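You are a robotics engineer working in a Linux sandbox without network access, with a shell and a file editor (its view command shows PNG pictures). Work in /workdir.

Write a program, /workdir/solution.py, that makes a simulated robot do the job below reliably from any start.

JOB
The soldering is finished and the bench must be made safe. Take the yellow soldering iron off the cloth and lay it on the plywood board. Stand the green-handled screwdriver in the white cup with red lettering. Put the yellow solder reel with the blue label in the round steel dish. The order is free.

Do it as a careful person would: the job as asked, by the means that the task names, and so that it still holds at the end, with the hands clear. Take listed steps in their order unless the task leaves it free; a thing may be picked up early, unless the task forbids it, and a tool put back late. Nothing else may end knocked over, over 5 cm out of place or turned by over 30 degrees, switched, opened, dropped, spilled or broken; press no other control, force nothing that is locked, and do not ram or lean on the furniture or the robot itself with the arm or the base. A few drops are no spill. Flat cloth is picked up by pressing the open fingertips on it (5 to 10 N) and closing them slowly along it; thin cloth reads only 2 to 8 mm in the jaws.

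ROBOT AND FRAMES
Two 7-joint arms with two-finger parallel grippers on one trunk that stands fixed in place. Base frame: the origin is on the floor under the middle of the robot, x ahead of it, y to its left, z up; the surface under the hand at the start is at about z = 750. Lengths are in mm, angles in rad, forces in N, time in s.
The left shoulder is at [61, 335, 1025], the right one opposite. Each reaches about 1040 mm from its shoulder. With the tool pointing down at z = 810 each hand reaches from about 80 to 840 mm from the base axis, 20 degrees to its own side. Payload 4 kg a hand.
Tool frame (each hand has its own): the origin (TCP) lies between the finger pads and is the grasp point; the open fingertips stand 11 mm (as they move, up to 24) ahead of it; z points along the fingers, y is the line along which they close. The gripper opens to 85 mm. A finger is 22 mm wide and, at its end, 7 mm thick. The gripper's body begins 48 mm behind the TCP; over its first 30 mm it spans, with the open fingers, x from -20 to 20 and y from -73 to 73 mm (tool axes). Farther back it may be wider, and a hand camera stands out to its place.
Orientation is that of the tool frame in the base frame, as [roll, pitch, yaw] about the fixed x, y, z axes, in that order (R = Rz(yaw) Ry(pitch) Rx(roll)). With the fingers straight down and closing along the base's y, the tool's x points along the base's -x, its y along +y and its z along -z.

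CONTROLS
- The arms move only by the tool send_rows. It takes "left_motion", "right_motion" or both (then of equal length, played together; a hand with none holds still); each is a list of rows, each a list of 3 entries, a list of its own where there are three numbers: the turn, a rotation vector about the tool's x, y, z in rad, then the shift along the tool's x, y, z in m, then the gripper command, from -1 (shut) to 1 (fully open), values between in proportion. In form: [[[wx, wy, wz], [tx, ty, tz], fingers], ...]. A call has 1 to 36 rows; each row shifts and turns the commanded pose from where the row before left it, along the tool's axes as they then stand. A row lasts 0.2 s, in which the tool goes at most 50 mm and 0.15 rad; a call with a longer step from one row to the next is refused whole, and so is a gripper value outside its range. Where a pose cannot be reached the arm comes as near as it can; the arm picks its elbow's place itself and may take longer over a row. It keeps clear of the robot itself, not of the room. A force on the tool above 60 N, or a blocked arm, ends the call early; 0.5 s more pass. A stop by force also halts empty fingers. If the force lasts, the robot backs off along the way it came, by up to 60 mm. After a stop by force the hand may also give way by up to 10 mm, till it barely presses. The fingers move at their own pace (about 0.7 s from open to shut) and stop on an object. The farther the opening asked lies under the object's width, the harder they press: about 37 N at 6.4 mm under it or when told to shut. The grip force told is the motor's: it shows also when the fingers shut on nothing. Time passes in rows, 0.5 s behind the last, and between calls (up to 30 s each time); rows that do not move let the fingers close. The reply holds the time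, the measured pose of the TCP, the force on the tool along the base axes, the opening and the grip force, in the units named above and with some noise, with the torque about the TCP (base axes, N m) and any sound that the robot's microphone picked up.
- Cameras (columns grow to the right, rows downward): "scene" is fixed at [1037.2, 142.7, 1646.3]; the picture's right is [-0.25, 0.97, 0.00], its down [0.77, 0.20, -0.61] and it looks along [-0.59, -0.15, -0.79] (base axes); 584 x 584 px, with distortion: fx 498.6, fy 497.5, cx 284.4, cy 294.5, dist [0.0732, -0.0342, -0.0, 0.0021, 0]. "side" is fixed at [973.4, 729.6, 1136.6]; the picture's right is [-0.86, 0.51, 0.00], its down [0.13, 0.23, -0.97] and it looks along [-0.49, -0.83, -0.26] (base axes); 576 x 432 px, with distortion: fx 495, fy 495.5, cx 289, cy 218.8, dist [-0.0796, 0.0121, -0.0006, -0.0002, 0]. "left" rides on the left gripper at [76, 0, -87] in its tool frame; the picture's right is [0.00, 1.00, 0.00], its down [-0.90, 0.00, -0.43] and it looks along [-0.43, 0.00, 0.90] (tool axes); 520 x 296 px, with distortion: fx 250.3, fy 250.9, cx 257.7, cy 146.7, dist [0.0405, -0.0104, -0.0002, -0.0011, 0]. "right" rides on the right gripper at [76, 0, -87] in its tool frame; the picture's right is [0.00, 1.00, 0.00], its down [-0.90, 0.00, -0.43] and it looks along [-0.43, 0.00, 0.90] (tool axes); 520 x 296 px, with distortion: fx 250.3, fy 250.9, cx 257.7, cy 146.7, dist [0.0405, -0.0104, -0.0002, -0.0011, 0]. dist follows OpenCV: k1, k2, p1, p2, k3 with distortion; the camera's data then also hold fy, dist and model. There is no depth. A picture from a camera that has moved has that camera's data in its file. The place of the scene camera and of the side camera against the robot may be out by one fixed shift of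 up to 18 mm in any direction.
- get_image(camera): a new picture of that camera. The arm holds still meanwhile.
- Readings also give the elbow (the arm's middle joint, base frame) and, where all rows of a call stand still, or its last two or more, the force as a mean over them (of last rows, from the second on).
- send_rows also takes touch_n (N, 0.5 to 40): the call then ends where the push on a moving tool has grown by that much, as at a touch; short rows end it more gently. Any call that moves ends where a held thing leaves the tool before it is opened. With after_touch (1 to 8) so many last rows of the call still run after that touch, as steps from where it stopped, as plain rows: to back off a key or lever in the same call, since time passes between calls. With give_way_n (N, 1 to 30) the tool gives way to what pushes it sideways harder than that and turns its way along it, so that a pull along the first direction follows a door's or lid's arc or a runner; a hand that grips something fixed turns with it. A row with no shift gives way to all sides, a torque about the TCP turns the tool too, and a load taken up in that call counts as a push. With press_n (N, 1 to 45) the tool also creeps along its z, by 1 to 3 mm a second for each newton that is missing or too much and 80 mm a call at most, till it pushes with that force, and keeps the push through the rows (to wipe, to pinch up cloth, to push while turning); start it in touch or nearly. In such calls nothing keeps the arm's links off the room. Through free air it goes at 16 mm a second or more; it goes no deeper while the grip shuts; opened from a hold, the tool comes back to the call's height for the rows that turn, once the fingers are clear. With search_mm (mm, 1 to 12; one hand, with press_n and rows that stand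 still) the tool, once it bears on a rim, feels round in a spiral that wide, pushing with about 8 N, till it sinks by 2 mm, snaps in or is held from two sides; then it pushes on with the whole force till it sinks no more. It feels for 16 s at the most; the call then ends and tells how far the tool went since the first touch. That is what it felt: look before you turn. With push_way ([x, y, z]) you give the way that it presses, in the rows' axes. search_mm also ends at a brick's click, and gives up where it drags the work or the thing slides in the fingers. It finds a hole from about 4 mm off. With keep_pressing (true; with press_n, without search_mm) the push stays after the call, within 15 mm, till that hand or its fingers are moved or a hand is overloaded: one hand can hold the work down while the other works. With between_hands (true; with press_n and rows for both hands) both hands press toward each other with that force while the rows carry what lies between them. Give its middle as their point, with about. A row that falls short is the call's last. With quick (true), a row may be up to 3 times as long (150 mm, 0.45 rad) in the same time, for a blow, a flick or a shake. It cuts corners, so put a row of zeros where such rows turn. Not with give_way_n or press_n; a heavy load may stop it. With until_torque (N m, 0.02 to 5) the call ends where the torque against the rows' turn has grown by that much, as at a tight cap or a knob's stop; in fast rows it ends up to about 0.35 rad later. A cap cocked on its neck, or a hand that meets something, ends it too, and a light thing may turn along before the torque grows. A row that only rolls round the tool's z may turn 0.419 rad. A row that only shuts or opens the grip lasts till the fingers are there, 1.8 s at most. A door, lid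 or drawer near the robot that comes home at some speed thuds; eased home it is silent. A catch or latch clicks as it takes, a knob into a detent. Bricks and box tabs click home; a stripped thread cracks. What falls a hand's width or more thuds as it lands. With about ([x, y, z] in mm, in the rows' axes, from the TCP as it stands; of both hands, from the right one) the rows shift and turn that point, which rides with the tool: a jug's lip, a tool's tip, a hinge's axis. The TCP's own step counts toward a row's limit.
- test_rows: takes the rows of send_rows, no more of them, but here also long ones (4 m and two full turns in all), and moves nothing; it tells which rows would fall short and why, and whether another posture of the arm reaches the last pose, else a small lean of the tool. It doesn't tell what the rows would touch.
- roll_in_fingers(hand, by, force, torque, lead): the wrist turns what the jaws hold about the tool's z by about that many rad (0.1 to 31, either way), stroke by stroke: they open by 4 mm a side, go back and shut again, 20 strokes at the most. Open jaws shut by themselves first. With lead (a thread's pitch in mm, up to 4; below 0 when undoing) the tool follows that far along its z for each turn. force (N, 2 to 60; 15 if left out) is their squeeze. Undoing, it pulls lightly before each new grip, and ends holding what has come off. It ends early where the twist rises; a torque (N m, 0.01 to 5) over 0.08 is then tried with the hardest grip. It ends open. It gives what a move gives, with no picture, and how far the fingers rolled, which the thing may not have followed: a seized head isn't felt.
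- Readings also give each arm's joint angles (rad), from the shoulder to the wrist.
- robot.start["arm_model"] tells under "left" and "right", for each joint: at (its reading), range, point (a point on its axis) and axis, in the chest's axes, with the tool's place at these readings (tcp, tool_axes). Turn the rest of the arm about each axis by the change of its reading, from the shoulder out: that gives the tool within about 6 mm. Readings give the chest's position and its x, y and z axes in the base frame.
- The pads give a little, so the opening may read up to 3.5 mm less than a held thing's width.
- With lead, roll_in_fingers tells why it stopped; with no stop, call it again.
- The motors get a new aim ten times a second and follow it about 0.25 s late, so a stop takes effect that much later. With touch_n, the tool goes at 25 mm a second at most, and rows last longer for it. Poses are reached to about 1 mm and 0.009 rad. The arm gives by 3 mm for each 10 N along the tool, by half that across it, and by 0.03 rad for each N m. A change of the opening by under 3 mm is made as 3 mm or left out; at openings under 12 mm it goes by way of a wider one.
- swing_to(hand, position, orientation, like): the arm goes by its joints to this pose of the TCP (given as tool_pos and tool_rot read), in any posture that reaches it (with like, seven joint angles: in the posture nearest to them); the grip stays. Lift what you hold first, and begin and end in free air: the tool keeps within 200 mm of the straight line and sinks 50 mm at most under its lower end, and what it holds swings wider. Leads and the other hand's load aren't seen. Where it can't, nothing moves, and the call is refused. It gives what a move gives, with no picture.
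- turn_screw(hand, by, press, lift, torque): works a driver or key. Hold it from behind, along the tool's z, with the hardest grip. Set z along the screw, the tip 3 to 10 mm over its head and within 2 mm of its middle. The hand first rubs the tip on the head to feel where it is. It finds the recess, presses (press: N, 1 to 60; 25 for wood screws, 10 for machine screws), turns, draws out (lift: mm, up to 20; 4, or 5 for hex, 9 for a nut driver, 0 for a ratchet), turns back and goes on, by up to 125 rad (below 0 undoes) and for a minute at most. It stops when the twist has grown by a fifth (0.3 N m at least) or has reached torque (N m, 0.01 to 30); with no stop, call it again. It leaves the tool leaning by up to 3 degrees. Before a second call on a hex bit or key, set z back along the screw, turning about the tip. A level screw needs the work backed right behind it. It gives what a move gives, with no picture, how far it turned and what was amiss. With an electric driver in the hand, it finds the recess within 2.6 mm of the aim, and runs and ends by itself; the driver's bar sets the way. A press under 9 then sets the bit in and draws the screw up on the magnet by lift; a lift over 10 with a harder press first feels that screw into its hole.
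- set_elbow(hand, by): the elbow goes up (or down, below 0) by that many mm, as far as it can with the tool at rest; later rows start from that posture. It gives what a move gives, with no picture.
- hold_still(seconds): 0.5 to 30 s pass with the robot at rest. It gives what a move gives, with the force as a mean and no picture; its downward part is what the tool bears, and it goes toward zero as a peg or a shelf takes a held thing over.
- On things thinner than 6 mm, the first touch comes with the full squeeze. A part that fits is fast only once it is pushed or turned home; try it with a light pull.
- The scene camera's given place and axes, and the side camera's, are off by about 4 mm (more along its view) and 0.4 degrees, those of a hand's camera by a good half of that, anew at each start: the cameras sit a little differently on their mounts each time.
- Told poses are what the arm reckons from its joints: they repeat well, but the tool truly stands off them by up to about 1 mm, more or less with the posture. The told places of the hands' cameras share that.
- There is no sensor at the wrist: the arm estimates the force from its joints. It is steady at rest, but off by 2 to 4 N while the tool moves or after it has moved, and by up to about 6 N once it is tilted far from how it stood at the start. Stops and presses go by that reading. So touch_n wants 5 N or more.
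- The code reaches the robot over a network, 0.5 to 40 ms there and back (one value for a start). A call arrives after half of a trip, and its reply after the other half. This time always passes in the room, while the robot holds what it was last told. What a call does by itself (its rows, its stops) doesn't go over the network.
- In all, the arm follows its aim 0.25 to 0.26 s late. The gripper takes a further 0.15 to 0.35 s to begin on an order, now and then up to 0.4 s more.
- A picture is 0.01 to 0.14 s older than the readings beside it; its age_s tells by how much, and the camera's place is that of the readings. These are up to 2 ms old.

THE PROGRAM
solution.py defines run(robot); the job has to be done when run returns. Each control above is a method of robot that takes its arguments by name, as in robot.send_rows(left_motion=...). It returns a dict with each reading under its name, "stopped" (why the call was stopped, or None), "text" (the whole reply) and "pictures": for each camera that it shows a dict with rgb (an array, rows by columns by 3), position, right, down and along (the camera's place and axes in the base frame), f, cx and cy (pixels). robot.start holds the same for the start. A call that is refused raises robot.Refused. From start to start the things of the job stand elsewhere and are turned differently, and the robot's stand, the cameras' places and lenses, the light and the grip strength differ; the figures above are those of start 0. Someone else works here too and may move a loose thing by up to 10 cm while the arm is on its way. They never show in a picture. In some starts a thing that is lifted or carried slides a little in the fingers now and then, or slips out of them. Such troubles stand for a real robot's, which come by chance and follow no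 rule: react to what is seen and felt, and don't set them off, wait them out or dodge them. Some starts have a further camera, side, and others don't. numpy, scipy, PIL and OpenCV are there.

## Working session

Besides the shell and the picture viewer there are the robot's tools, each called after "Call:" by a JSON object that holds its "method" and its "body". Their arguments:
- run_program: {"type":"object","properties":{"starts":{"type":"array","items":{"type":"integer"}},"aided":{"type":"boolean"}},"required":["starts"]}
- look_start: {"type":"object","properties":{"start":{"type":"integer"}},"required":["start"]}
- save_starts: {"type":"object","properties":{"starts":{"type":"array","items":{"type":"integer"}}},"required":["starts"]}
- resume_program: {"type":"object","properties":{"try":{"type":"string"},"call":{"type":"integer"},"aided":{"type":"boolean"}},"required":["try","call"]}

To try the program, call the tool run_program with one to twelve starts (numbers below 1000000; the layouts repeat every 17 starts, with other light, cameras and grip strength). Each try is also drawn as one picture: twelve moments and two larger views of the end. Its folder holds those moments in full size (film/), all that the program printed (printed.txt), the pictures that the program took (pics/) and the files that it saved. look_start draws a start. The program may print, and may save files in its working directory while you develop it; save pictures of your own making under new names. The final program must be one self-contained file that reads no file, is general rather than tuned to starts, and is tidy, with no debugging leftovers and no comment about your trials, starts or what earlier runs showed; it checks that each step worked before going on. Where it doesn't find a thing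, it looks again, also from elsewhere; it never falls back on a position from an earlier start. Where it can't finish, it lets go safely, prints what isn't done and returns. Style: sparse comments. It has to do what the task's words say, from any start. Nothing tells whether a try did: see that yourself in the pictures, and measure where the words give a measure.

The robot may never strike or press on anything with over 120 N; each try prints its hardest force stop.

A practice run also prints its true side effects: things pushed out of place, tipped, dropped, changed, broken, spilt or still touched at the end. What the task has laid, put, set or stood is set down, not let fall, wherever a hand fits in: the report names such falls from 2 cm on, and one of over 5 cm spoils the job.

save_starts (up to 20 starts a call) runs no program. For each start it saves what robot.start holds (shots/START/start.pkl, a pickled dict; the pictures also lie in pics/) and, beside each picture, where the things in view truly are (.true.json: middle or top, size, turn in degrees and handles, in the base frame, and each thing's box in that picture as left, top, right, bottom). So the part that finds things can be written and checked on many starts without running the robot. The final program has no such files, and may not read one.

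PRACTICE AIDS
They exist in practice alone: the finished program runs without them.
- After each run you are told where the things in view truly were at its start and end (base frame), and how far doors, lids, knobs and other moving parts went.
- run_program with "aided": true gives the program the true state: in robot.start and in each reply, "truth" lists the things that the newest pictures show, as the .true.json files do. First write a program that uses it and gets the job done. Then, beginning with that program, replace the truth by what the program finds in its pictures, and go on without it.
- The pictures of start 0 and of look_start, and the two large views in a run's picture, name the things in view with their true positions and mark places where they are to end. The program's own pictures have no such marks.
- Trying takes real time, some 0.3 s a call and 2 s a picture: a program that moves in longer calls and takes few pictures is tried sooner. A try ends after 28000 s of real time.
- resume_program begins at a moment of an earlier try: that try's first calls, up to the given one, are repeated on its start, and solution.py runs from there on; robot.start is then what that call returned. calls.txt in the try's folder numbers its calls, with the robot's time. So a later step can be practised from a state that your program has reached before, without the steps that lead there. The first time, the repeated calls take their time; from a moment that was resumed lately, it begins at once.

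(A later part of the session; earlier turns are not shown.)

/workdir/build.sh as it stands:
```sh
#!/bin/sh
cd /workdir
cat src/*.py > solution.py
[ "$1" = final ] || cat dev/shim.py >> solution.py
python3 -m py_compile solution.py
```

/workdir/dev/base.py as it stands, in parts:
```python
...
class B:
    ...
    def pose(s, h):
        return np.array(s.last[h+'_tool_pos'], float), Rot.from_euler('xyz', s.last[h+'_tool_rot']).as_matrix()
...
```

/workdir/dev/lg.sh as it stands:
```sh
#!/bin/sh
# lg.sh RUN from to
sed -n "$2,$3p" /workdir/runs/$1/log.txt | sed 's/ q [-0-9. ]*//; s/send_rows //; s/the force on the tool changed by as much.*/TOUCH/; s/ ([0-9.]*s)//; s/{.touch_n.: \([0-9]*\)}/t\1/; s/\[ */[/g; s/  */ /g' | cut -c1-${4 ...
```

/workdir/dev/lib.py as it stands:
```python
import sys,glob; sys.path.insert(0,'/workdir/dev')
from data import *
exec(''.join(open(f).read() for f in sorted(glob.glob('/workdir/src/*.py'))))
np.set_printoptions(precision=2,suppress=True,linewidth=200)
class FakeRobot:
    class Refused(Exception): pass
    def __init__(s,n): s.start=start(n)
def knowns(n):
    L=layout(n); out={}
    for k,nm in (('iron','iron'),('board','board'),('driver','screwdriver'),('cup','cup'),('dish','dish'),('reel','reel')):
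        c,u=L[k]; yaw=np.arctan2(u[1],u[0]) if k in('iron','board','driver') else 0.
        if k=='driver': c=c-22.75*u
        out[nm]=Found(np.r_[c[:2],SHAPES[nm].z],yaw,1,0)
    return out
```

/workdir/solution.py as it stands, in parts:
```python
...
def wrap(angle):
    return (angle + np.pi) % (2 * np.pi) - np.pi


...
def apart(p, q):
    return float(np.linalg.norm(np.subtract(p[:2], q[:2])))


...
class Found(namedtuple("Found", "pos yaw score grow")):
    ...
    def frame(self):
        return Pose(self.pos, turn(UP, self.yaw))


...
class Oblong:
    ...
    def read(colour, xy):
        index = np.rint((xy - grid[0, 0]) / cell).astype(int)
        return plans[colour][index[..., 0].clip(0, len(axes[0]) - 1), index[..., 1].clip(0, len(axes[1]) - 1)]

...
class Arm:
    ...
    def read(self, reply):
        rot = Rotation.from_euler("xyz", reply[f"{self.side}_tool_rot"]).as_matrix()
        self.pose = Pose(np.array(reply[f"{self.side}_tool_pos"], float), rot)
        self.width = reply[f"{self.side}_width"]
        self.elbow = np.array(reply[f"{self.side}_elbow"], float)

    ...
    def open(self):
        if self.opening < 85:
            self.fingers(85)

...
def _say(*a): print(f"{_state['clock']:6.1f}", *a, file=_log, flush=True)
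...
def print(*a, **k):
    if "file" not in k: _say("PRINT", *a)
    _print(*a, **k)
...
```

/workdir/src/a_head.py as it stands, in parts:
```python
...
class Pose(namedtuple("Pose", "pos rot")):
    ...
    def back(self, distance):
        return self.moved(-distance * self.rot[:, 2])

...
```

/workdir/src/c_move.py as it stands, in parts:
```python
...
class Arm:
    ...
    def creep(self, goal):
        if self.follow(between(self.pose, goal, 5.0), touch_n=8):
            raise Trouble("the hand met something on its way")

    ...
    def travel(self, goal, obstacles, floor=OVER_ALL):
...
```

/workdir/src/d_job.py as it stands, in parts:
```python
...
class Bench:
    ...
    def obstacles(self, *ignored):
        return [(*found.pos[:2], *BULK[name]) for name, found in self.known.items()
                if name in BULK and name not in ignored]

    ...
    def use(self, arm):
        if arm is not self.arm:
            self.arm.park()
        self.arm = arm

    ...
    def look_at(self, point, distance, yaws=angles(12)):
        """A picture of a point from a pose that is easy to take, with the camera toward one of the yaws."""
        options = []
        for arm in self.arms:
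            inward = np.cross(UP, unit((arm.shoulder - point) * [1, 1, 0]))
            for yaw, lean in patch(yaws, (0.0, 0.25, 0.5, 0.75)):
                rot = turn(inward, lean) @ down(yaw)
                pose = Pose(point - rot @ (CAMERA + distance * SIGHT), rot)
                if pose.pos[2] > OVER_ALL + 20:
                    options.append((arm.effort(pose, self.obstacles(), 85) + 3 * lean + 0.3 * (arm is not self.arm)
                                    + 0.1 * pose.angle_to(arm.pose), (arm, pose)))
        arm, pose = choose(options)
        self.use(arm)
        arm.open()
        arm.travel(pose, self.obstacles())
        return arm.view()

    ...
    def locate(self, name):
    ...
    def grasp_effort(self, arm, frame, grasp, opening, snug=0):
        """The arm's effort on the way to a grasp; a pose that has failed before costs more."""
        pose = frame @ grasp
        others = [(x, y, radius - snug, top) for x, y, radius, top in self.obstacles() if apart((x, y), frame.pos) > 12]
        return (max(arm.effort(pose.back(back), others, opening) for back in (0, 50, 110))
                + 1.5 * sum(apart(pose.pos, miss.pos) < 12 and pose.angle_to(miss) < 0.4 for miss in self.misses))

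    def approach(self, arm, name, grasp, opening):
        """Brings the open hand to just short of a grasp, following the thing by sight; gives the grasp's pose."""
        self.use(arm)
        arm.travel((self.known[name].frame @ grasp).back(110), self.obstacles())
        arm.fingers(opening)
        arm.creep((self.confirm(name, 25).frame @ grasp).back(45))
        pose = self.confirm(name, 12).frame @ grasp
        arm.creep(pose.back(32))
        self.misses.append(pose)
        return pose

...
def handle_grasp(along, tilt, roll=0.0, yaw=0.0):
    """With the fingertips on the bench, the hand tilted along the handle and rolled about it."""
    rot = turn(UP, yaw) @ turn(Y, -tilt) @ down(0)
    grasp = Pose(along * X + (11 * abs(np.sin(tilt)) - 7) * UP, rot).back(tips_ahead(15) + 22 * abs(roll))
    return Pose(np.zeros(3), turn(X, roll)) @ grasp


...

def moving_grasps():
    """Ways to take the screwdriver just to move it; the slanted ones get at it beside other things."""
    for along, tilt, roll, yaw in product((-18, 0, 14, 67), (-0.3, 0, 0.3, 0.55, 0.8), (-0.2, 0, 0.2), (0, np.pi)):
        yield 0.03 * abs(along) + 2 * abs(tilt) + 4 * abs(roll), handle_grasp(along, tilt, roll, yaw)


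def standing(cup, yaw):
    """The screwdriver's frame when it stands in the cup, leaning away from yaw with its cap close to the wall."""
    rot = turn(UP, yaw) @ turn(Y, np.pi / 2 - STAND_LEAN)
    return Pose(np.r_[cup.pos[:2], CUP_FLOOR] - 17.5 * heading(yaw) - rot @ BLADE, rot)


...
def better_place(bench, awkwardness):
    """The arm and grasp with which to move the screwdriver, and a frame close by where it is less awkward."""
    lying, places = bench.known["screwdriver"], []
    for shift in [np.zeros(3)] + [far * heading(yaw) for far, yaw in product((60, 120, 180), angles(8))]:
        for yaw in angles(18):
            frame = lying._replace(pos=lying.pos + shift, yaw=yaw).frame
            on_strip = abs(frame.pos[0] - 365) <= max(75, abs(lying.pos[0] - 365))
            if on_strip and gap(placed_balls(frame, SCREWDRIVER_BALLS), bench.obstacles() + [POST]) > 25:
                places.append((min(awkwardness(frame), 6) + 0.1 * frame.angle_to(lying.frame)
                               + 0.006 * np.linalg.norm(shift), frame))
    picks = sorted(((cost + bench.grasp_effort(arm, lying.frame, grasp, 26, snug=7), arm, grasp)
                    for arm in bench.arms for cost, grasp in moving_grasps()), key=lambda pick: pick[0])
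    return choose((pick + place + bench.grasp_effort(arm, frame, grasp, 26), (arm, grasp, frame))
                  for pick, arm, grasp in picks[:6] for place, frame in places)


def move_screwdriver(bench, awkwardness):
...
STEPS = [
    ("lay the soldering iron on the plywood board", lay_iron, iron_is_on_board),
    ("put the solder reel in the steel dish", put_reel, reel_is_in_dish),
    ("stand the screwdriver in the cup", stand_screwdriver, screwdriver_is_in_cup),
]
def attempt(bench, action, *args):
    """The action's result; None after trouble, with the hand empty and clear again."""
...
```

Call:
{"method": "resume_program", "body": {"try": "025_start47", "call": 85, "aided": true}}

```text
start 47: the program ran to its end; ended at 381 s after 108 calls; force stops 0; side effects: none; picture: runs/026_start47/film.png
truly, at the start (base frame, mm): soldering iron middle [804.0, 165.0, 762.0], turned 90.0 degrees; plywood work board middle [644.0, 80.0, 761.0], turned 90.0 degrees; green screwdriver middle [255.0, 131.0, 756.0], turned 124.0 degrees; white tool cup middle [259.0, -21.0, 803.0], turned -117.0 degrees; solder reel middle [448.0, 517.0, 763.0], turned 168.0 degrees; steel parts dish middle [291.0, 307.0, 757.0], turned -24.0 degrees; red glue box middle [625.0, 460.0, 810.0], turned 95.0 degrees; dark phone mid-frame middle [300.0, 500.0, 753.0], turned 90.0 degrees; red tool kit box middle [640.0, 452.0, 771.0], turned 84.0 degrees; red screwdriver middle [525.0, 275.0, 756.0], turned 160.0 degrees; white usb cable middle [674.0, 490.0, 754.0]; steel tweezers middle [514.0, -60.0, 754.0], turned 93.0 degrees; tweezers leg middle [520.0, -70.0, 754.0], turned to -0.0 degrees (shut 0.0, open 5.0); black board brush middle [505.0,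 115.0, 758.0], turned 87.0 degrees
truly, at the end (base frame, mm): soldering iron middle [642.0, 72.0, 778.0], turned 91.0 degrees; plywood work board middle [644.0, 80.0, 761.0], turned 90.0 degrees; green screwdriver middle [235.0, -39.0, 809.0], turned 45.0 degrees; white tool cup middle [259.0, -21.0, 803.0], turned -116.0 degrees; solder reel middle [292.0, 323.0, 768.0], turned 168.0 degrees; steel parts dish middle [289.0, 308.0, 757.0], turned -24.0 degrees; dark phone mid-frame middle [300.0, 500.0, 753.0], turned 90.0 degrees; white adaptor box middle [515.0, -550.0, 780.0], turned 86.0 degrees; flux tin middle [330.0, -300.0, 760.0], turned 90.0 degrees; red glue box middle [625.0, 460.0, 810.0], turned 95.0 degrees
truly, parts that move: tweezers leg turns from 0 (shut) to 5 (open) degrees: -0 at the start, -0 to -0 on the way, -0 at the end; speaker minus key slides from 0 (shut) to 1 (open) mm: -0 at the start, -0 to -0 on the way, -0 at the end; speaker power key slides from 0 (shut) to 1 (open) mm: -0 at the start, -0 to -0 on the way, -0 at the end; speaker plus key slides from 0 (shut) to 1 (open) mm: -0 at the start, -0 to -0 on the way, -0 at the end; red main switch turns from -12 (shut) to 12 (open) degrees: 12 at the start, 12 to 12 on the way, 12 at the end
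stand_screwdriver: no arm has a clear way to it
stand_screwdriver: the screwdriver has moved
All three things are in their places.
```

Call:
{"method": "resume_program", "body": {"try": "025_start56", "call": 129, "aided": true}}

```text
start 56: the program ran to its end; ended at 363 s after 59 calls; force stops 0; side effects: none; picture: runs/027_start56/film.png
truly, at the start (base frame, mm): soldering iron middle [804.0, 165.0, 762.0], turned 90.0 degrees; plywood work board middle [644.0, 80.0, 761.0], turned 90.0 degrees; green screwdriver middle [344.0, 174.0, 756.0], turned 106.0 degrees; white tool cup middle [272.0, -30.0, 803.0], turned 117.0 degrees; solder reel middle [283.0, 293.0, 763.0], turned 34.0 degrees; steel parts dish middle [394.0, 393.0, 757.0], turned -32.0 degrees; steel tweezers middle [514.0, -60.0, 754.0], turned 93.0 degrees; tweezers leg middle [520.0, -70.0, 754.0], turned to -0.0 degrees (shut 0.0, open 5.0); black board brush middle [505.0, 115.0, 758.0], turned 87.0 degrees; dark phone mid-frame middle [300.0, 500.0, 753.0], turned 90.0 degrees; flux tin middle [330.0, -300.0, 760.0], turned 90.0 degrees; red glue box middle [625.0, 460.0, 810.0], turned 95.0 degrees; pale phone mid-frame middle [540.0, -280.0, 753.0], turned 95.0 degrees; red screwdriver middle [525.0, 275.0, 756.0], turned 160.0 degrees; red tool kit box middle [640.0, 452.0, 771.0], turned 84.0 degrees; iron stand middle [733.0, -103.0, 792.0], turned 90.0 degrees
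truly, at the end (base frame, mm): soldering iron middle [642.0, 76.0, 778.0], turned 91.0 degrees; plywood work board middle [644.0, 80.0, 761.0], turned 90.0 degrees; green screwdriver middle [248.0, -12.0, 809.0], turned -51.0 degrees; white tool cup middle [272.0, -30.0, 803.0], turned 117.0 degrees; solder reel middle [394.0, 380.0, 768.0], turned -10.0 degrees; steel parts dish middle [397.0, 395.0, 757.0], turned -32.0 degrees; dark phone mid-frame middle [300.0, 500.0, 753.0], turned 90.0 degrees; white adaptor box middle [515.0, -550.0, 780.0], turned 86.0 degrees; flux tin middle [330.0, -300.0, 760.0], turned 90.0 degrees; red glue box middle [625.0, 460.0, 810.0], turned 95.0 degrees
truly, parts that move: tweezers leg turns from 0 (shut) to 5 (open) degrees: -0 at the start, -0 to -0 on the way, -0 at the end
All three things are in their places.
```

```bash
cd /workdir && dev/lg.sh 026_start47 1 200 125 | grep -v "see fixed\|see 4 \|see 5 \|== ->\|set_elbow\|back_off" | head -125; echo =====; dev/lg.sh 027_start56 18 42 125
```

```text
 0.0 == survey
 0.0 #1 TRUE iron[642, 72, 778]@91t7 board[644, 80, 761]@90t7 screwdriver[309, -31, 756]@82t126 cup[259, -21, 803]@-117t0 ree
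 0.0 == locate cup
 0.0 see 2 cup [698.9 430.2]@-0 s0.32 g0.2 [666.6 485.4]@-0 s0.27 g0.8 [551.7 430.2]@-0 s0.22 g-2.2
 0.0 see 3 cup [479.3 -540.6]@0 s0.43 g0.6 [605. -507.3]@0 s0.24 g0.4 [268.6 -81.9]@0 s0.22 g-3.1
 184.3 #4 left 13 [748.2 510.6 1013.3] F [0.4 0. -0.6] w 85.1
 188.0 #6 swing_to left 0 [329.5 479.7 1110.6] F [-0.6 -1.3 0.2] w 85.1
 190.7 #7 right 11 [458.8 -528.1 1022.1] F [1.1 1.2 -0.4] w 85.1
 190.7 see 8 cup [531.1 -543.4]@0 s0.54 g-2.1
 194.5 #9 swing_to right 0 [329.8 -479.8 1110.5] F [2.2 0.5 0. ] w 85.1
 194.5 see 11 cup [696. 430.8]@0 s0.29 g0.1 [666.9 485.9]@-0 s0.28 g0.7 [280.8 87.5]@0 s0.17 g0.0
 194.5 see 12 cup [479.9 -540.7]@0 s0.43 g0.4 [267.5 -75.8]@0 s0.24 g0.0 [606.2 -507.5]@0 s0.22 g0.2
 199.4 #13 left 13 [748. 510.8 1010.8] F [1.6 -0.8 0.5] w 85.1
 199.4 see 14 cup [795.4 579.2]@0 s0.34 g-0.3
 203.0 #15 swing_to left 0 [329.5 480.1 1109.7] F [0.4 -0.7 -0.1] w 85.1
 205.7 #16 right 11 [459.4 -528.8 1021.4] F [0.7 0.9 0.3] w 85.1
 205.7 see 17 cup [531. -543.]@0 s0.53 g-2.5
 209.9 #18 right 17 [243. 3.1 1020. ] F [1.1 -0.2 0.4] w 85.1
 209.9 see 19 cup [261.4 -22.5]@0 s0.99 g0.2
 209.9 == stand_screwdriver
 211.3 #20 right 3 [240.9 -11.5 1022.7] F [2.2 0.9 -0.2] w 85.1
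 211.3 see 21 cup [261.1 -22.3]@0 s0.98 g0.3
 211.3 see 11 screwdriver [710.4 161.4]@39 s0.54 g-0.1 [313.6 -53.9]@88 s0.50 g-2.0 [204.2 108.8]@-92 s0.26 g3.5
 211.3 see 12 screwdriver [310.3 -53.5]@80 s0.79 g-0.6 [645.5 -436.7]@161 s0.23 g-0.9
 214.8 #22 right 5 [289.6 -40.5 924.7] F [1.3 1.9 -0.7] w 85.1
 214.8 see 23 screwdriver [307.9 -55.6]@79 s0.99 g-0.5
 222.4 #24 right 21 [352.4 45.1 882.8] F [0.9 0.4 1.4] w 85.1
 226.0 #26 right 1 [352.3 45.6 883.6] F [1.7 1. 0.4] w 25.9
 226.0 see 27 screwdriver [306.6 -55.5]@81 s0.95 g-0.5
 229.5 #28 right 14 t8 [334.1 30.8 821.6] F [1.7 0.2 1.2] w 25.9
 229.5 see 29 screwdriver [306.3 -56.1]@80 s0.97 g-0.6
 230.8 #30 right 3 t8 [331.1 25.4 810.5] F [1.4 1.2 0.6] w 25.9
 234.9 #31 right 20 t6 [323.4 17.5 778.9] F [0.6 0.6 0.3] w 25.9stopped in row 18 (right hand): TOUCH
 236.2 #33 right 1 [323.4 17.5 778.9] F [0.4 0.6 -0.3] w 0.0
 237.7 #34 right 5 [330.1 12.5 813.4] F [2. -0.2 0.2] w 0.0
 244.9 #35 right 33 [464.3 -119.5 809.7] F [1.1 0.5 0.5] w 0.0
 249.0 #36 right 20 t6 [465.3 -118.4 776.3] F [1.1 0.3 1. ] w 0.0stopped in row 18 (right hand): TOUCH
 250.1 #37 right 1 [465.4 -118.1 777.7] F [0.7 0.7 2.5] w 14.1
 252.2 #38 right 8 [499.5 -126.8 870. ] F [1.4 0.2 -1.2] w 14.1
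 253.8 #39 right 1 [499.6 -126.8 869.9] F [1.3 0.3 -1. ] w 85.1
 256.7 #40 right 12 [240.5 -34.4 1023.2] F [2. -0.1 -0.9] w 85.1
 256.7 #41 TRUE screwdriver[310, -32, 756]@83t117
 256.7 see 41 cup [261.5 -20.6]@0 s0.98 g0.3
 259.0 #42 right 8 [372.3 -153. 924.7] F [2.7 0.7 -0.2] w 85.1
 259.0 see 43 screwdriver [312.1 -56.1]@81 s0.98 g0.5
 260.7 #44 right 5 [290.8 -67.2 924.9] F [2. 0. -0.3] w 85.1
 260.7 see 45 screwdriver [310.4 -56.6]@82 s0.97 g-0.3
 260.7 PRINT stand_screwdriver: no arm has a clear way to it
 260.7 == screwdriver_is_in_cup
 260.7 see 46 cup [261.5 -21. ]@0 s0.99 g-0.9
 262.7 #47 right 5 [241.3 -32.8 1022.8] F [1.6 0.2 -1.1] w 85.1
 262.7 see 48 cup [261.6 -20.7]@0 s0.99 g0.1
 265.6 #49 right 11 [262.8 -45. 1022.5] F [0.2 0.4 0. ] w 85.1
 265.6 see 50 cup [260.6 -19.8]@0 s0.96 g0.3
 271.3 #51 swing_to right 0 [330.1 -480.1 1110.5] F [1. 0.7 -0.2] w 85.1
 278.9 #52 left 35 [281.9 -7.9 1024.1] F [0.6 -0.2 -0.9] w 85.1
 278.9 see 53 cup [258.8 -17.4]@0 s0.97 g0.1
 278.9 == stand_screwdriver
 280.4 #54 left 3 [282.2 -8.7 1022.8] F [0.4 -0.2 -0.7] w 85.1
 280.4 see 55 cup [259.1 -17.4]@0 s0.96 g0.3
 282.3 #56 left 5 [331.7 -44.3 924.2] F [1.1 0.2 0. ] w 85.1
 282.3 see 57 screwdriver [307.9 -51.7]@-95 s0.90 g-0.2
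 288.9 #58 left 13 [298.7 -158.2 880.9] F [0.4 0.7 -1.1] w 85.1
 290.2 #59 left 1 [298.6 -158. 881.8] F [0.2 0.7 -1.1] w 26.4
 290.2 see 60 screwdriver [305.7 -50.8]@84 s0.89 g-0.8
 290.2 PRINT stand_screwdriver: the screwdriver has moved
 290.2 == stand_screwdriver
 292.1 #61 left 1 [298.6 -158. 881.8] F [0.2 0.8 -1.1] w 85.1
 294.4 #62 left 9 [258.9 6.2 1023.3] F [-0.1 -0.5 0.4] w 85.1
 294.4 see 63 cup [256.2 -19.1]@0 s0.99 g0.2
 296.3 #64 left 5 [306.2 -26.6 924.7] F [0.4 -1.1 -0.3] w 85.1
 296.3 see 65 screwdriver [305. -53.9]@83 s0.97 g-0.6
 300.0 #66 left 7 [323.6 -116.1 883.7] F [0.3 1.3 -1.8] w 85.1
 301.7 #67 left 1 [323.6 -116.2 884. ] F [0.3 1.2 -1.7] w 25.6
 301.7 see 68 screwdriver [305.3 -50.4]@83 s0.95 g-0.3
 305.3 #69 left 14 t8 [312.9 -91. 822.7] F [0.4 1. -1. ] w 25.6
 305.3 see 70 screwdriver [305.3 -49. ]@83 s0.94 g-0.7
 306.6 #71 left 3 t8 [312.4 -86.1 809.7] F [0.2 0.7 -0.6] w 25.6
 310.9 #72 left 20 t6 [306.6 -74.8 779.1] F [-0.2 1.7 -0.3] w 25.6stopped in row 19 (left hand): TOUCH
 312.1 #74 left 1 [306.6 -74.8 779. ] F [-0.2 1.4 -1.1] w 14.1
 313.6 #75 left 5 [313.8 -79.7 814.6] F [0.2 0.8 -2.5] w 14.1
 320.2 #76 left 30 [367.6 -150.5 807.1] F [0.9 -0.7 -0.7] w 14.1
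 324.2 #77 left 20 t6 [366.9 -151.3 779.1] F [1.2 -0.2 0.3] w 14.1stopped in row 18 (left hand): TOUCH
 325.4 #78 left 1 [366.9 -151.3 779.2] F [1.2 -0.3 0. ] w 28.5
 327.5 #79 left 8 [345. -178.3 873.3] F [0.9 0. -0.3] w 28.5
 329.2 #80 left 1 [345.9 -178.1 872.6] F [0.6 0. -0.4] w 85.1
 331.7 #81 left 10 [276.4 -7.5 1022.6] F [0.3 0.1 -0.6] w 85.1
 331.7 #82 TRUE screwdriver[406, -133, 756]@19t117
 331.7 see 82 cup [259. -17.1]@-0 s0.95 g0.2
 334.2 #83 left 8 [410. -127. 924.5] F [1. -0.3 0.3] w 85.1
 334.2 see 84 screwdriver [383.9 -137.2]@21 s0.96 g-1.0
 340.9 #85 left 30 [314.7 -163.7 872.6] F [0.3 -1.5 -0.2] w 85.1
 342.3 #86 left 1 [314.6 -163.6 872.6] F [0.2 -1.4 -0.1] w 36.8
 342.3 see 87 screwdriver [385.1 -143.4]@21 s0.97 g-0.9
 345.6 #88 left 13 t8 [345.4 -158.7 815.6] F [1.1 -1.3 0.3] w 36.8
 345.6 see 89 screwdriver [384.4 -143.8]@20 s0.99 g-0.9
 346.9 #90 left 3 t8 [351.1 -156.4 804.3] F [1. -1.5 0.3] w 36.8
 351.1 #91 left 20 t6 [367.6 -150.6 775.4] F [0.7 -0.8 1.6] w 36.8stopped in row 18 (left hand): TOUCH
 352.6 #93 left 1 [367.4 -150.4 776.7] F [0.1 0.1 3.8] w 14.1
 354.1 #94 left 5 [373.4 -155.8 810. ] F [0.6 -0.8 0.9] w 14.1
 360.4 #95 left 28 [324.3 19.6 983.8] F [1.2 0.6 1.5] w 14.1
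 360.4 #96 TRUE screwdriver[311, 13, 939]@49t91
 360.4 inhand 96 droop 0 [23.9 -0.1 36.9] [26.7 -0.9 38.9]
 360.4 see 96 cup [256.1 -24.6]@0 s0.99 g0.3
 362.3 #97 left 4 [281.1 -9.1 966.8] F [1.8 0.1 0.8] w 14.1
 362.3 #98 TRUE screwdriver[268, -16, 922]@41t92
 362.3 inhand 98 droop 0 [23.9 -0.1 36.9] [26.4 -1. 39.1]
 362.3 see 98 cup [255.8 -25.5]@0 s1.00 g0.3
 366.1 #99 left 14 t8 [248.1 -30.6 909.8] F [1.8 -0.3 2.6] w 14.1
 366.1 #100 TRUE screwdriver[234, -38, 865]@45t92
 366.1 inhand 100 droop 3 [23.3 -0.1 38.6] [26.1 -1.1 39.7]
 366.1 see 100 cup [254.4 -26.1]@0 s0.76 g0.7
 368.4 #101 left 6 t8 [247. -29.5 881.3] F [0.7 0.5 2.4] w 14.1
 372.0 #102 left 22 t6 [247. -30.3 854.8] F [0.7 0.9 2.6] w 14.1stopped in row 15 (left hand): TOUCH
 373.1 #103 left 1 [247. -30.3 854.8] F [0.9 0.9 2.1] w 20.8
 375.2 #104 left 8 [312.8 8.3 920.3] F [1. 0.1 2.1] w 20.8
 375.2 == screwdriver_is_in_cup
 375.2 #105 TRUE screwdriver[235, -39, 809]@45t94 cup[259, -21, 803]@-116t0
 375.2 see 105 cup [254.4 -26. ]@0 s0.72 g0.3
 375.2 == park
 376.4 #106 left 2 [313.2 8.7 964.5] F [0.9 0.5 1.8] w 20.8
 379.5 #107 swing_to left 0 [330. 479.7 1110.1] F [0.4 0.4 -0.9] w 20.8
 381.2 #108 left 1 [330.1 479.4 1110. ] F [0.5 0.5 -0.8] w 85.1
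 381.2 PRINT All three things are in their places.
=====
 266.8 see 5 screwdriver [650.8 -434.2]@163 s0.24 g-1.0
 269.3 #10 left 6 [223.3 28.8 924.5] F [1.1 0.2 0. ] w 85.2
 269.3 see 11 screwdriver [247.5 48.2]@178 s0.99 g-0.5
 271.1 #12 left 2 [223.3 28.8 966.2] F [0.9 0.5 -0.1] w 85.2
 274.4 #13 swing_to left 0 [329.4 479.7 1110.2] F [1.2 -1.1 -1.2] w 85.2
 282.2 #14 right 36 [207.1 -4.6 921.7] F [-0.3 1.7 1.3] w 84.8
 283.9 #15 right 6 [193.7 48.7 880. ] F [-0.3 -1.5 -0.1] w 84.8
 285.6 #16 right 1 [193.5 49.4 879.9] F [-0.5 -1.1 -0.5] w 26.0
 285.6 see 17 screwdriver [250.1 41.5]@179 s0.96 g-1.0
 289.0 #18 right 13 t8 [215.5 42.1 819.8] F [0.2 -0.4 1.8] w 26.0
 289.0 see 19 screwdriver [251. 41.9]@180 s0.99 g-0.7
 290.6 #20 right 3 t8 [219.8 42.4 808.1] F [-0.1 0.2 2.1] w 26.0
 294.6 #21 right 21 t6 [230.1 42.7 776. ] F [-1.5 -1.8 1.5] w 26.0stopped in row 18 (right hand): TOUCH
 296.0 #23 right 1 [230. 42.5 776.5] F [-2. -1.3 1.5] w 11.6
 297.5 #24 right 5 [227.6 50.2 810.7] F [-1.4 0.8 -0.4] w 11.6
 300.7 #25 right 13 [316.2 146.5 806.6] F [-0.9 -0.6 0. ] w 11.6
 304.6 #26 right 20 t6 [316.9 146.8 776.3] F [0.3 -0.9 1.1] w 11.6stopped in row 17 (right hand): TOUCH
 305.7 #27 right 1 [316.9 146.8 776.2] F [0.3 -0.9 0.6] w 25.2
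 307.8 #28 right 8 [294.1 164.7 872.1] F [1.4 -0.6 1.7] w 25.2
 309.4 #29 right 1 [294.5 165.3 872.4] F [1.4 0.1 1.1] w 84.8
 312.0 #30 right 10 [283.2 -46.9 1022.8] F [0.6 -0.5 2.9] w 84.8
 312.0 #31 TRUE screwdriver[314, 150, 756]@140t117
 312.0 see 31 cup [269.3 -29.3]@0 s0.98 g0.7
 314.2 #32 right 7 [344.9 112.5 924.2] F [-0.3 -1.1 1.6] w 84.8
 314.2 see 33 screwdriver [330. 134.5]@141 s0.98 g-0.6
```

```bash
cd /workdir && python3 - <<'E'
p='src/d_job.py'; s=open(p).read()
old=s[s.index('def moving_grasps'):s.index('def standing')]
s=s.replace(old,'''def moving_grasps():
    """Ways to take the screwdriver just to move it; slanted ones and those on the blade get at it beside the cup."""
    for along, tilt, roll, yaw in product((-18, 0, 14, 66), (-0.3, 0, 0.3, 0.55, 0.8), (-0.2, 0, 0.2), (0, np.pi)):
        if along < 40 or roll == 0:
            yield 0.04 * abs(along) + 2 * abs(tilt) + 4 * abs(roll), handle_grasp(along, tilt, roll, yaw)


''')
open(p,'w').write(s)
E
(python3 dev/feas_cup.py 1 90 & python3 dev/feas_cup.py 2 90; wait) | cut -c1-250
cat > dev/blade_shim.py <<'E'

def _blade_test(bench):
    global moving_grasps
    for tilt, yaw, along, roll in ((0.8, np.pi, 66, 0), (0.55, np.pi, 66, 0), (0.3, 0, 66, 0), (0.8, 0, -18, 0.2), (0.55, np.pi, 14, -0.2)):
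        moving_grasps = lambda: [(0, handle_grasp(along, tilt, roll, yaw))]
        _say("PRINT TEST", tilt, yaw, along, roll)
        def one(bench):
            bench.locate("screwdriver")
            at = bench.known["screwdriver"].pos
            move_screwdriver(bench, lambda frame: 3.0 * (apart(frame.pos, at) < 50))
            want = bench.known["screwdriver"]; got = bench.locate("screwdriver")
            print("TEST", tilt, round(yaw), along, roll, "off by", round(apart(want.pos, got.pos)), round(np.degrees(wrap(want.yaw - got.yaw))))
        attempt(bench, one)
STEPS[:] = [("test", lambda b: (b.locate("reel"), b.locate("dish"), _blade_test(b), setattr(b, "handled", True)), lambda b: True)]
E
./build.sh && cat dev/blade_shim.py >> solution.py; rm -f log.txt
```

```text
52 21 fail [(-16, 'FAIL nograsp', 14, 221, -158, 147), (-13, 'FAIL nograsp', 1, 385, -188, -116), (12, 'FAIL nograsp', 6, 242, -225, -94)] worst after 1.2
56 19 fail [(-12, 'FAIL nograsp', 14, 274, -179, -157), (8, 'FAIL nograsp', 3, 255, -162, -164), (9, 'FAIL nograsp', 9, 257, -141, 151)] worst after 1.6
62 19 fail [(1, 'FAIL nograsp', 13, 211, 19, -129)] worst after inf
70 8 fail [] worst after 0.5
80 15 fail [] worst after 0.5
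95 8 fail [] worst after 0.5
time 5.0
52 15 fail [(21, 'FAIL nograsp', 4, 326, -232, 13)] worst after 0.8
56 17 fail [] worst after 1.0
62 18 fail [] worst after 0.9
70 15 fail [] worst after 0.9
80 12 fail [] worst after 1.0
95 13 fail [] worst after 0.8
time 5.1
```

Call:
{"method": "run_program", "body": {"starts": [5,16,12], "aided": true}}

```text
start 5: the program ran to its end; ended at 173 s after 81 calls; force stops 0; side effects: none; picture: runs/028_start5/film.png
truly, at the start (base frame, mm): soldering iron middle [804.0, 165.0, 762.0], turned 90.0 degrees; plywood work board middle [644.0, 80.0, 761.0], turned 90.0 degrees; green screwdriver middle [344.0, 174.0, 756.0], turned 106.0 degrees; white tool cup middle [272.0, -30.0, 803.0], turned 117.0 degrees; solder reel middle [283.0, 293.0, 763.0], turned 34.0 degrees; steel parts dish middle [394.0, 393.0, 757.0], turned -32.0 degrees; steel tweezers middle [514.0, -60.0, 754.0], turned 93.0 degrees; tweezers leg middle [520.0, -70.0, 754.0], turned to -0.0 degrees (shut 0.0, open 5.0); black board brush middle [505.0, 115.0, 758.0], turned 87.0 degrees; red glue box middle [625.0, 460.0, 810.0], turned 95.0 degrees; red screwdriver middle [525.0, 275.0, 756.0], turned 160.0 degrees; dark phone mid-frame middle [300.0, 500.0, 753.0], turned 90.0 degrees; red tool kit box middle [640.0, 452.0, 771.0], turned 84.0 degrees; flux tin middle [330.0, -300.0, 760.0], turned 90.0 degrees
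truly, at the end (base frame, mm): soldering iron middle [804.0, 165.0, 762.0], turned 90.0 degrees; plywood work board middle [644.0, 80.0, 761.0], turned 90.0 degrees; green screwdriver middle [415.0, 245.0, 756.0], turned -78.0 degrees; white tool cup middle [272.0, -30.0, 803.0], turned 117.0 degrees; solder reel middle [283.0, 293.0, 763.0], turned 34.0 degrees; steel parts dish middle [394.0, 393.0, 757.0], turned -32.0 degrees; dark phone mid-frame middle [300.0, 500.0, 753.0], turned 90.0 degrees; white adaptor box middle [515.0, -550.0, 780.0], turned 86.0 degrees; flux tin middle [330.0, -300.0, 760.0], turned 90.0 degrees; red glue box middle [625.0, 460.0, 810.0], turned 95.0 degrees
truly, parts that move: tweezers leg turns from 0 (shut) to 5 (open) degrees: -0 at the start, -0 to -0 on the way, -0 at the end
one: no arm has a clear way to it
one: no arm has a clear way to it
TEST 0.3 0 66 0 off by 1 -1
TEST 0.8 0 -18 0.2 off by 1 -3
TEST 0.55 3 14 -0.2 off by 1 -2
All three things are in their places.

start 16: the program ran to its end; ended at 129 s after 60 calls; force stops 0; side effects: none; picture: runs/028_start16/film.png
truly, at the start (base frame, mm): soldering iron middle [804.0, 115.0, 762.0], turned 90.0 degrees; plywood work board middle [644.0, 30.0, 761.0], turned 90.0 degrees; green screwdriver middle [266.0, 25.0, 756.0], turned -37.0 degrees; white tool cup middle [403.0, -89.0, 803.0], turned -35.0 degrees; solder reel middle [362.0, 309.0, 763.0], turned 133.0 degrees; steel parts dish middle [398.0, 182.0, 757.0], turned 5.0 degrees; steel tweezers middle [514.0, -110.0, 754.0], turned 93.0 degrees; red screwdriver middle [525.0, 225.0, 756.0], turned 160.0 degrees; tweezers leg middle [520.0, -120.0, 754.0], turned to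 -0.0 degrees (shut 0.0, open 5.0); black board brush middle [505.0, 65.0, 758.0], turned 87.0 degrees; red glue box middle [625.0, 410.0, 810.0], turned 95.0 degrees
truly, at the end (base frame, mm): soldering iron middle [804.0, 115.0, 762.0], turned 90.0 degrees; plywood work board middle [644.0, 30.0, 761.0], turned 90.0 degrees; green screwdriver middle [304.0, 119.0, 756.0], turned -62.0 degrees; white tool cup middle [403.0, -89.0, 803.0], turned -35.0 degrees; solder reel middle [362.0, 309.0, 763.0], turned 133.0 degrees; steel parts dish middle [398.0, 182.0, 757.0], turned 5.0 degrees; dark phone mid-frame middle [300.0, 450.0, 753.0], turned 90.0 degrees; flux tin middle [330.0, -350.0, 760.0], turned 90.0 degrees; white adaptor box middle [515.0, -600.0, 780.0], turned 86.0 degrees; red glue box middle [625.0, 410.0, 810.0], turned 95.0 degrees; pale phone mid-frame middle [540.0, -330.0, 753.0], turned 95.0 degrees
truly, parts that move: tweezers leg turns from 0 (shut) to 5 (open) degrees: -0 at the start, -0 to -0 on the way, -0 at the end
one: no arm has a clear way to it
one: no arm has a clear way to it
TEST 0.3 0 66 0 off by 1 0
one: no arm has a clear way to it
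TEST 0.55 3 14 -0.2 off by 2 2
All three things are in their places.

start 12: the program ran to its end; ended at 199 s after 93 calls; force stops 0; side effects: none; picture: runs/028_start12/film.png
truly, at the start (base frame, mm): soldering iron middle [804.0, 165.0, 762.0], turned 90.0 degrees; plywood work board middle [644.0, 80.0, 761.0], turned 90.0 degrees; green screwdriver middle [456.0, -134.0, 756.0], turned 70.0 degrees; white tool cup middle [310.0, -101.0, 803.0], turned -117.0 degrees; solder reel middle [249.0, 176.0, 763.0], turned 138.0 degrees; steel parts dish middle [429.0, 361.0, 757.0], turned 131.0 degrees; steel tweezers middle [514.0, -60.0, 754.0], turned 93.0 degrees; tweezers leg middle [520.0, -70.0, 754.0], turned to -0.0 degrees (shut 0.0, open 5.0); pale phone mid-frame middle [540.0, -280.0, 753.0], turned 95.0 degrees; flux tin middle [330.0, -300.0, 760.0], turned 90.0 degrees; red screwdriver middle [525.0, 275.0, 756.0], turned 160.0 degrees; iron stand middle [733.0, -103.0, 792.0], turned 90.0 degrees; black board brush middle [505.0, 115.0, 758.0], turned 87.0 degrees; brass wool middle [739.0, -103.0, 764.0], turned 90.0 degrees; dark phone mid-frame middle [300.0, 500.0, 753.0], turned 90.0 degrees; red glue box middle [625.0, 460.0, 810.0], turned 95.0 degrees
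truly, at the end (base frame, mm): soldering iron middle [804.0, 165.0, 762.0], turned 90.0 degrees; plywood work board middle [644.0, 80.0, 761.0], turned 90.0 degrees; green screwdriver middle [448.0, -128.0, 756.0], turned 100.0 degrees; white tool cup middle [310.0, -101.0, 803.0], turned -117.0 degrees; solder reel middle [249.0, 176.0, 763.0], turned 138.0 degrees; steel parts dish middle [429.0, 361.0, 757.0], turned 131.0 degrees; dark phone mid-frame middle [300.0, 500.0, 753.0], turned 90.0 degrees; white adaptor box middle [515.0, -550.0, 780.0], turned 86.0 degrees; flux tin middle [330.0, -300.0, 760.0], turned 90.0 degrees; red glue box middle [625.0, 460.0, 810.0], turned 95.0 degrees
truly, parts that move: tweezers leg turns from 0 (shut) to 5 (open) degrees: -0 at the start, -0 to -0 on the way, -0 at the end; red main switch turns from -12 (shut) to 12 (open) degrees: 12 at the start, 12 to 12 on the way, 12 at the end
TEST 0.8 3 66 0 off by 5 1
TEST 0.55 3 66 0 off by 3 1
TEST 0.3 0 66 0 off by 2 -1
one: it slipped out of the fingers
one: no arm has a clear way to it
All three things are in their places.
```

```bash
cd /workdir && python3 - <<'E'
p='src/d_job.py'; s=open(p).read()
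s=s.replace('''        self.use(arm)
        arm.travel((self.known[name].frame @ grasp).back(110), self.obstacles())
''','''        self.use(arm)
        self.misses.append(self.known[name].frame @ grasp)
        arm.travel(self.misses[-1].back(110), self.obstacles())
''')
s=s.replace('''        arm.creep(pose.back(32))
        self.misses.append(pose)
''','''        arm.creep(pose.back(32))
''')
s=s.replace('''    picks = sorted(((cost + bench.grasp_effort(arm, lying.frame, grasp, 26, snug=7), arm, grasp)
                    for arm in bench.arms for cost, grasp in moving_grasps()), key=lambda pick: pick[0])
''','''    picks = sorted(((cost + extra + bench.grasp_effort(arm, lying.frame, grasp, 26, snug), arm, grasp)
                    for arm in bench.arms for cost, grasp in moving_grasps() for snug, extra in ((7, 0), (17, 5))),
                   key=lambda pick: pick[0])
''')
open(p,'w').write(s)
E
(python3 dev/feas_cup.py 1 90 & python3 dev/feas_cup.py 2 90; wait) | cut -c1-250; ./build.sh; rm -f log.txt
```

```text
52 15 fail [] worst after 0.8
56 17 fail [] worst after 1.0
62 18 fail [] worst after 0.9
70 15 fail [] worst after 0.9
80 12 fail [] worst after 1.0
95 13 fail [] worst after 0.8
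time 3.1
52 21 fail [] worst after 1.2
56 19 fail [] worst after 1.6
62 19 fail [] worst after 1.2
70 8 fail [] worst after 0.5
80 15 fail [] worst after 0.5
95 8 fail [] worst after 0.5
time 3.0
```

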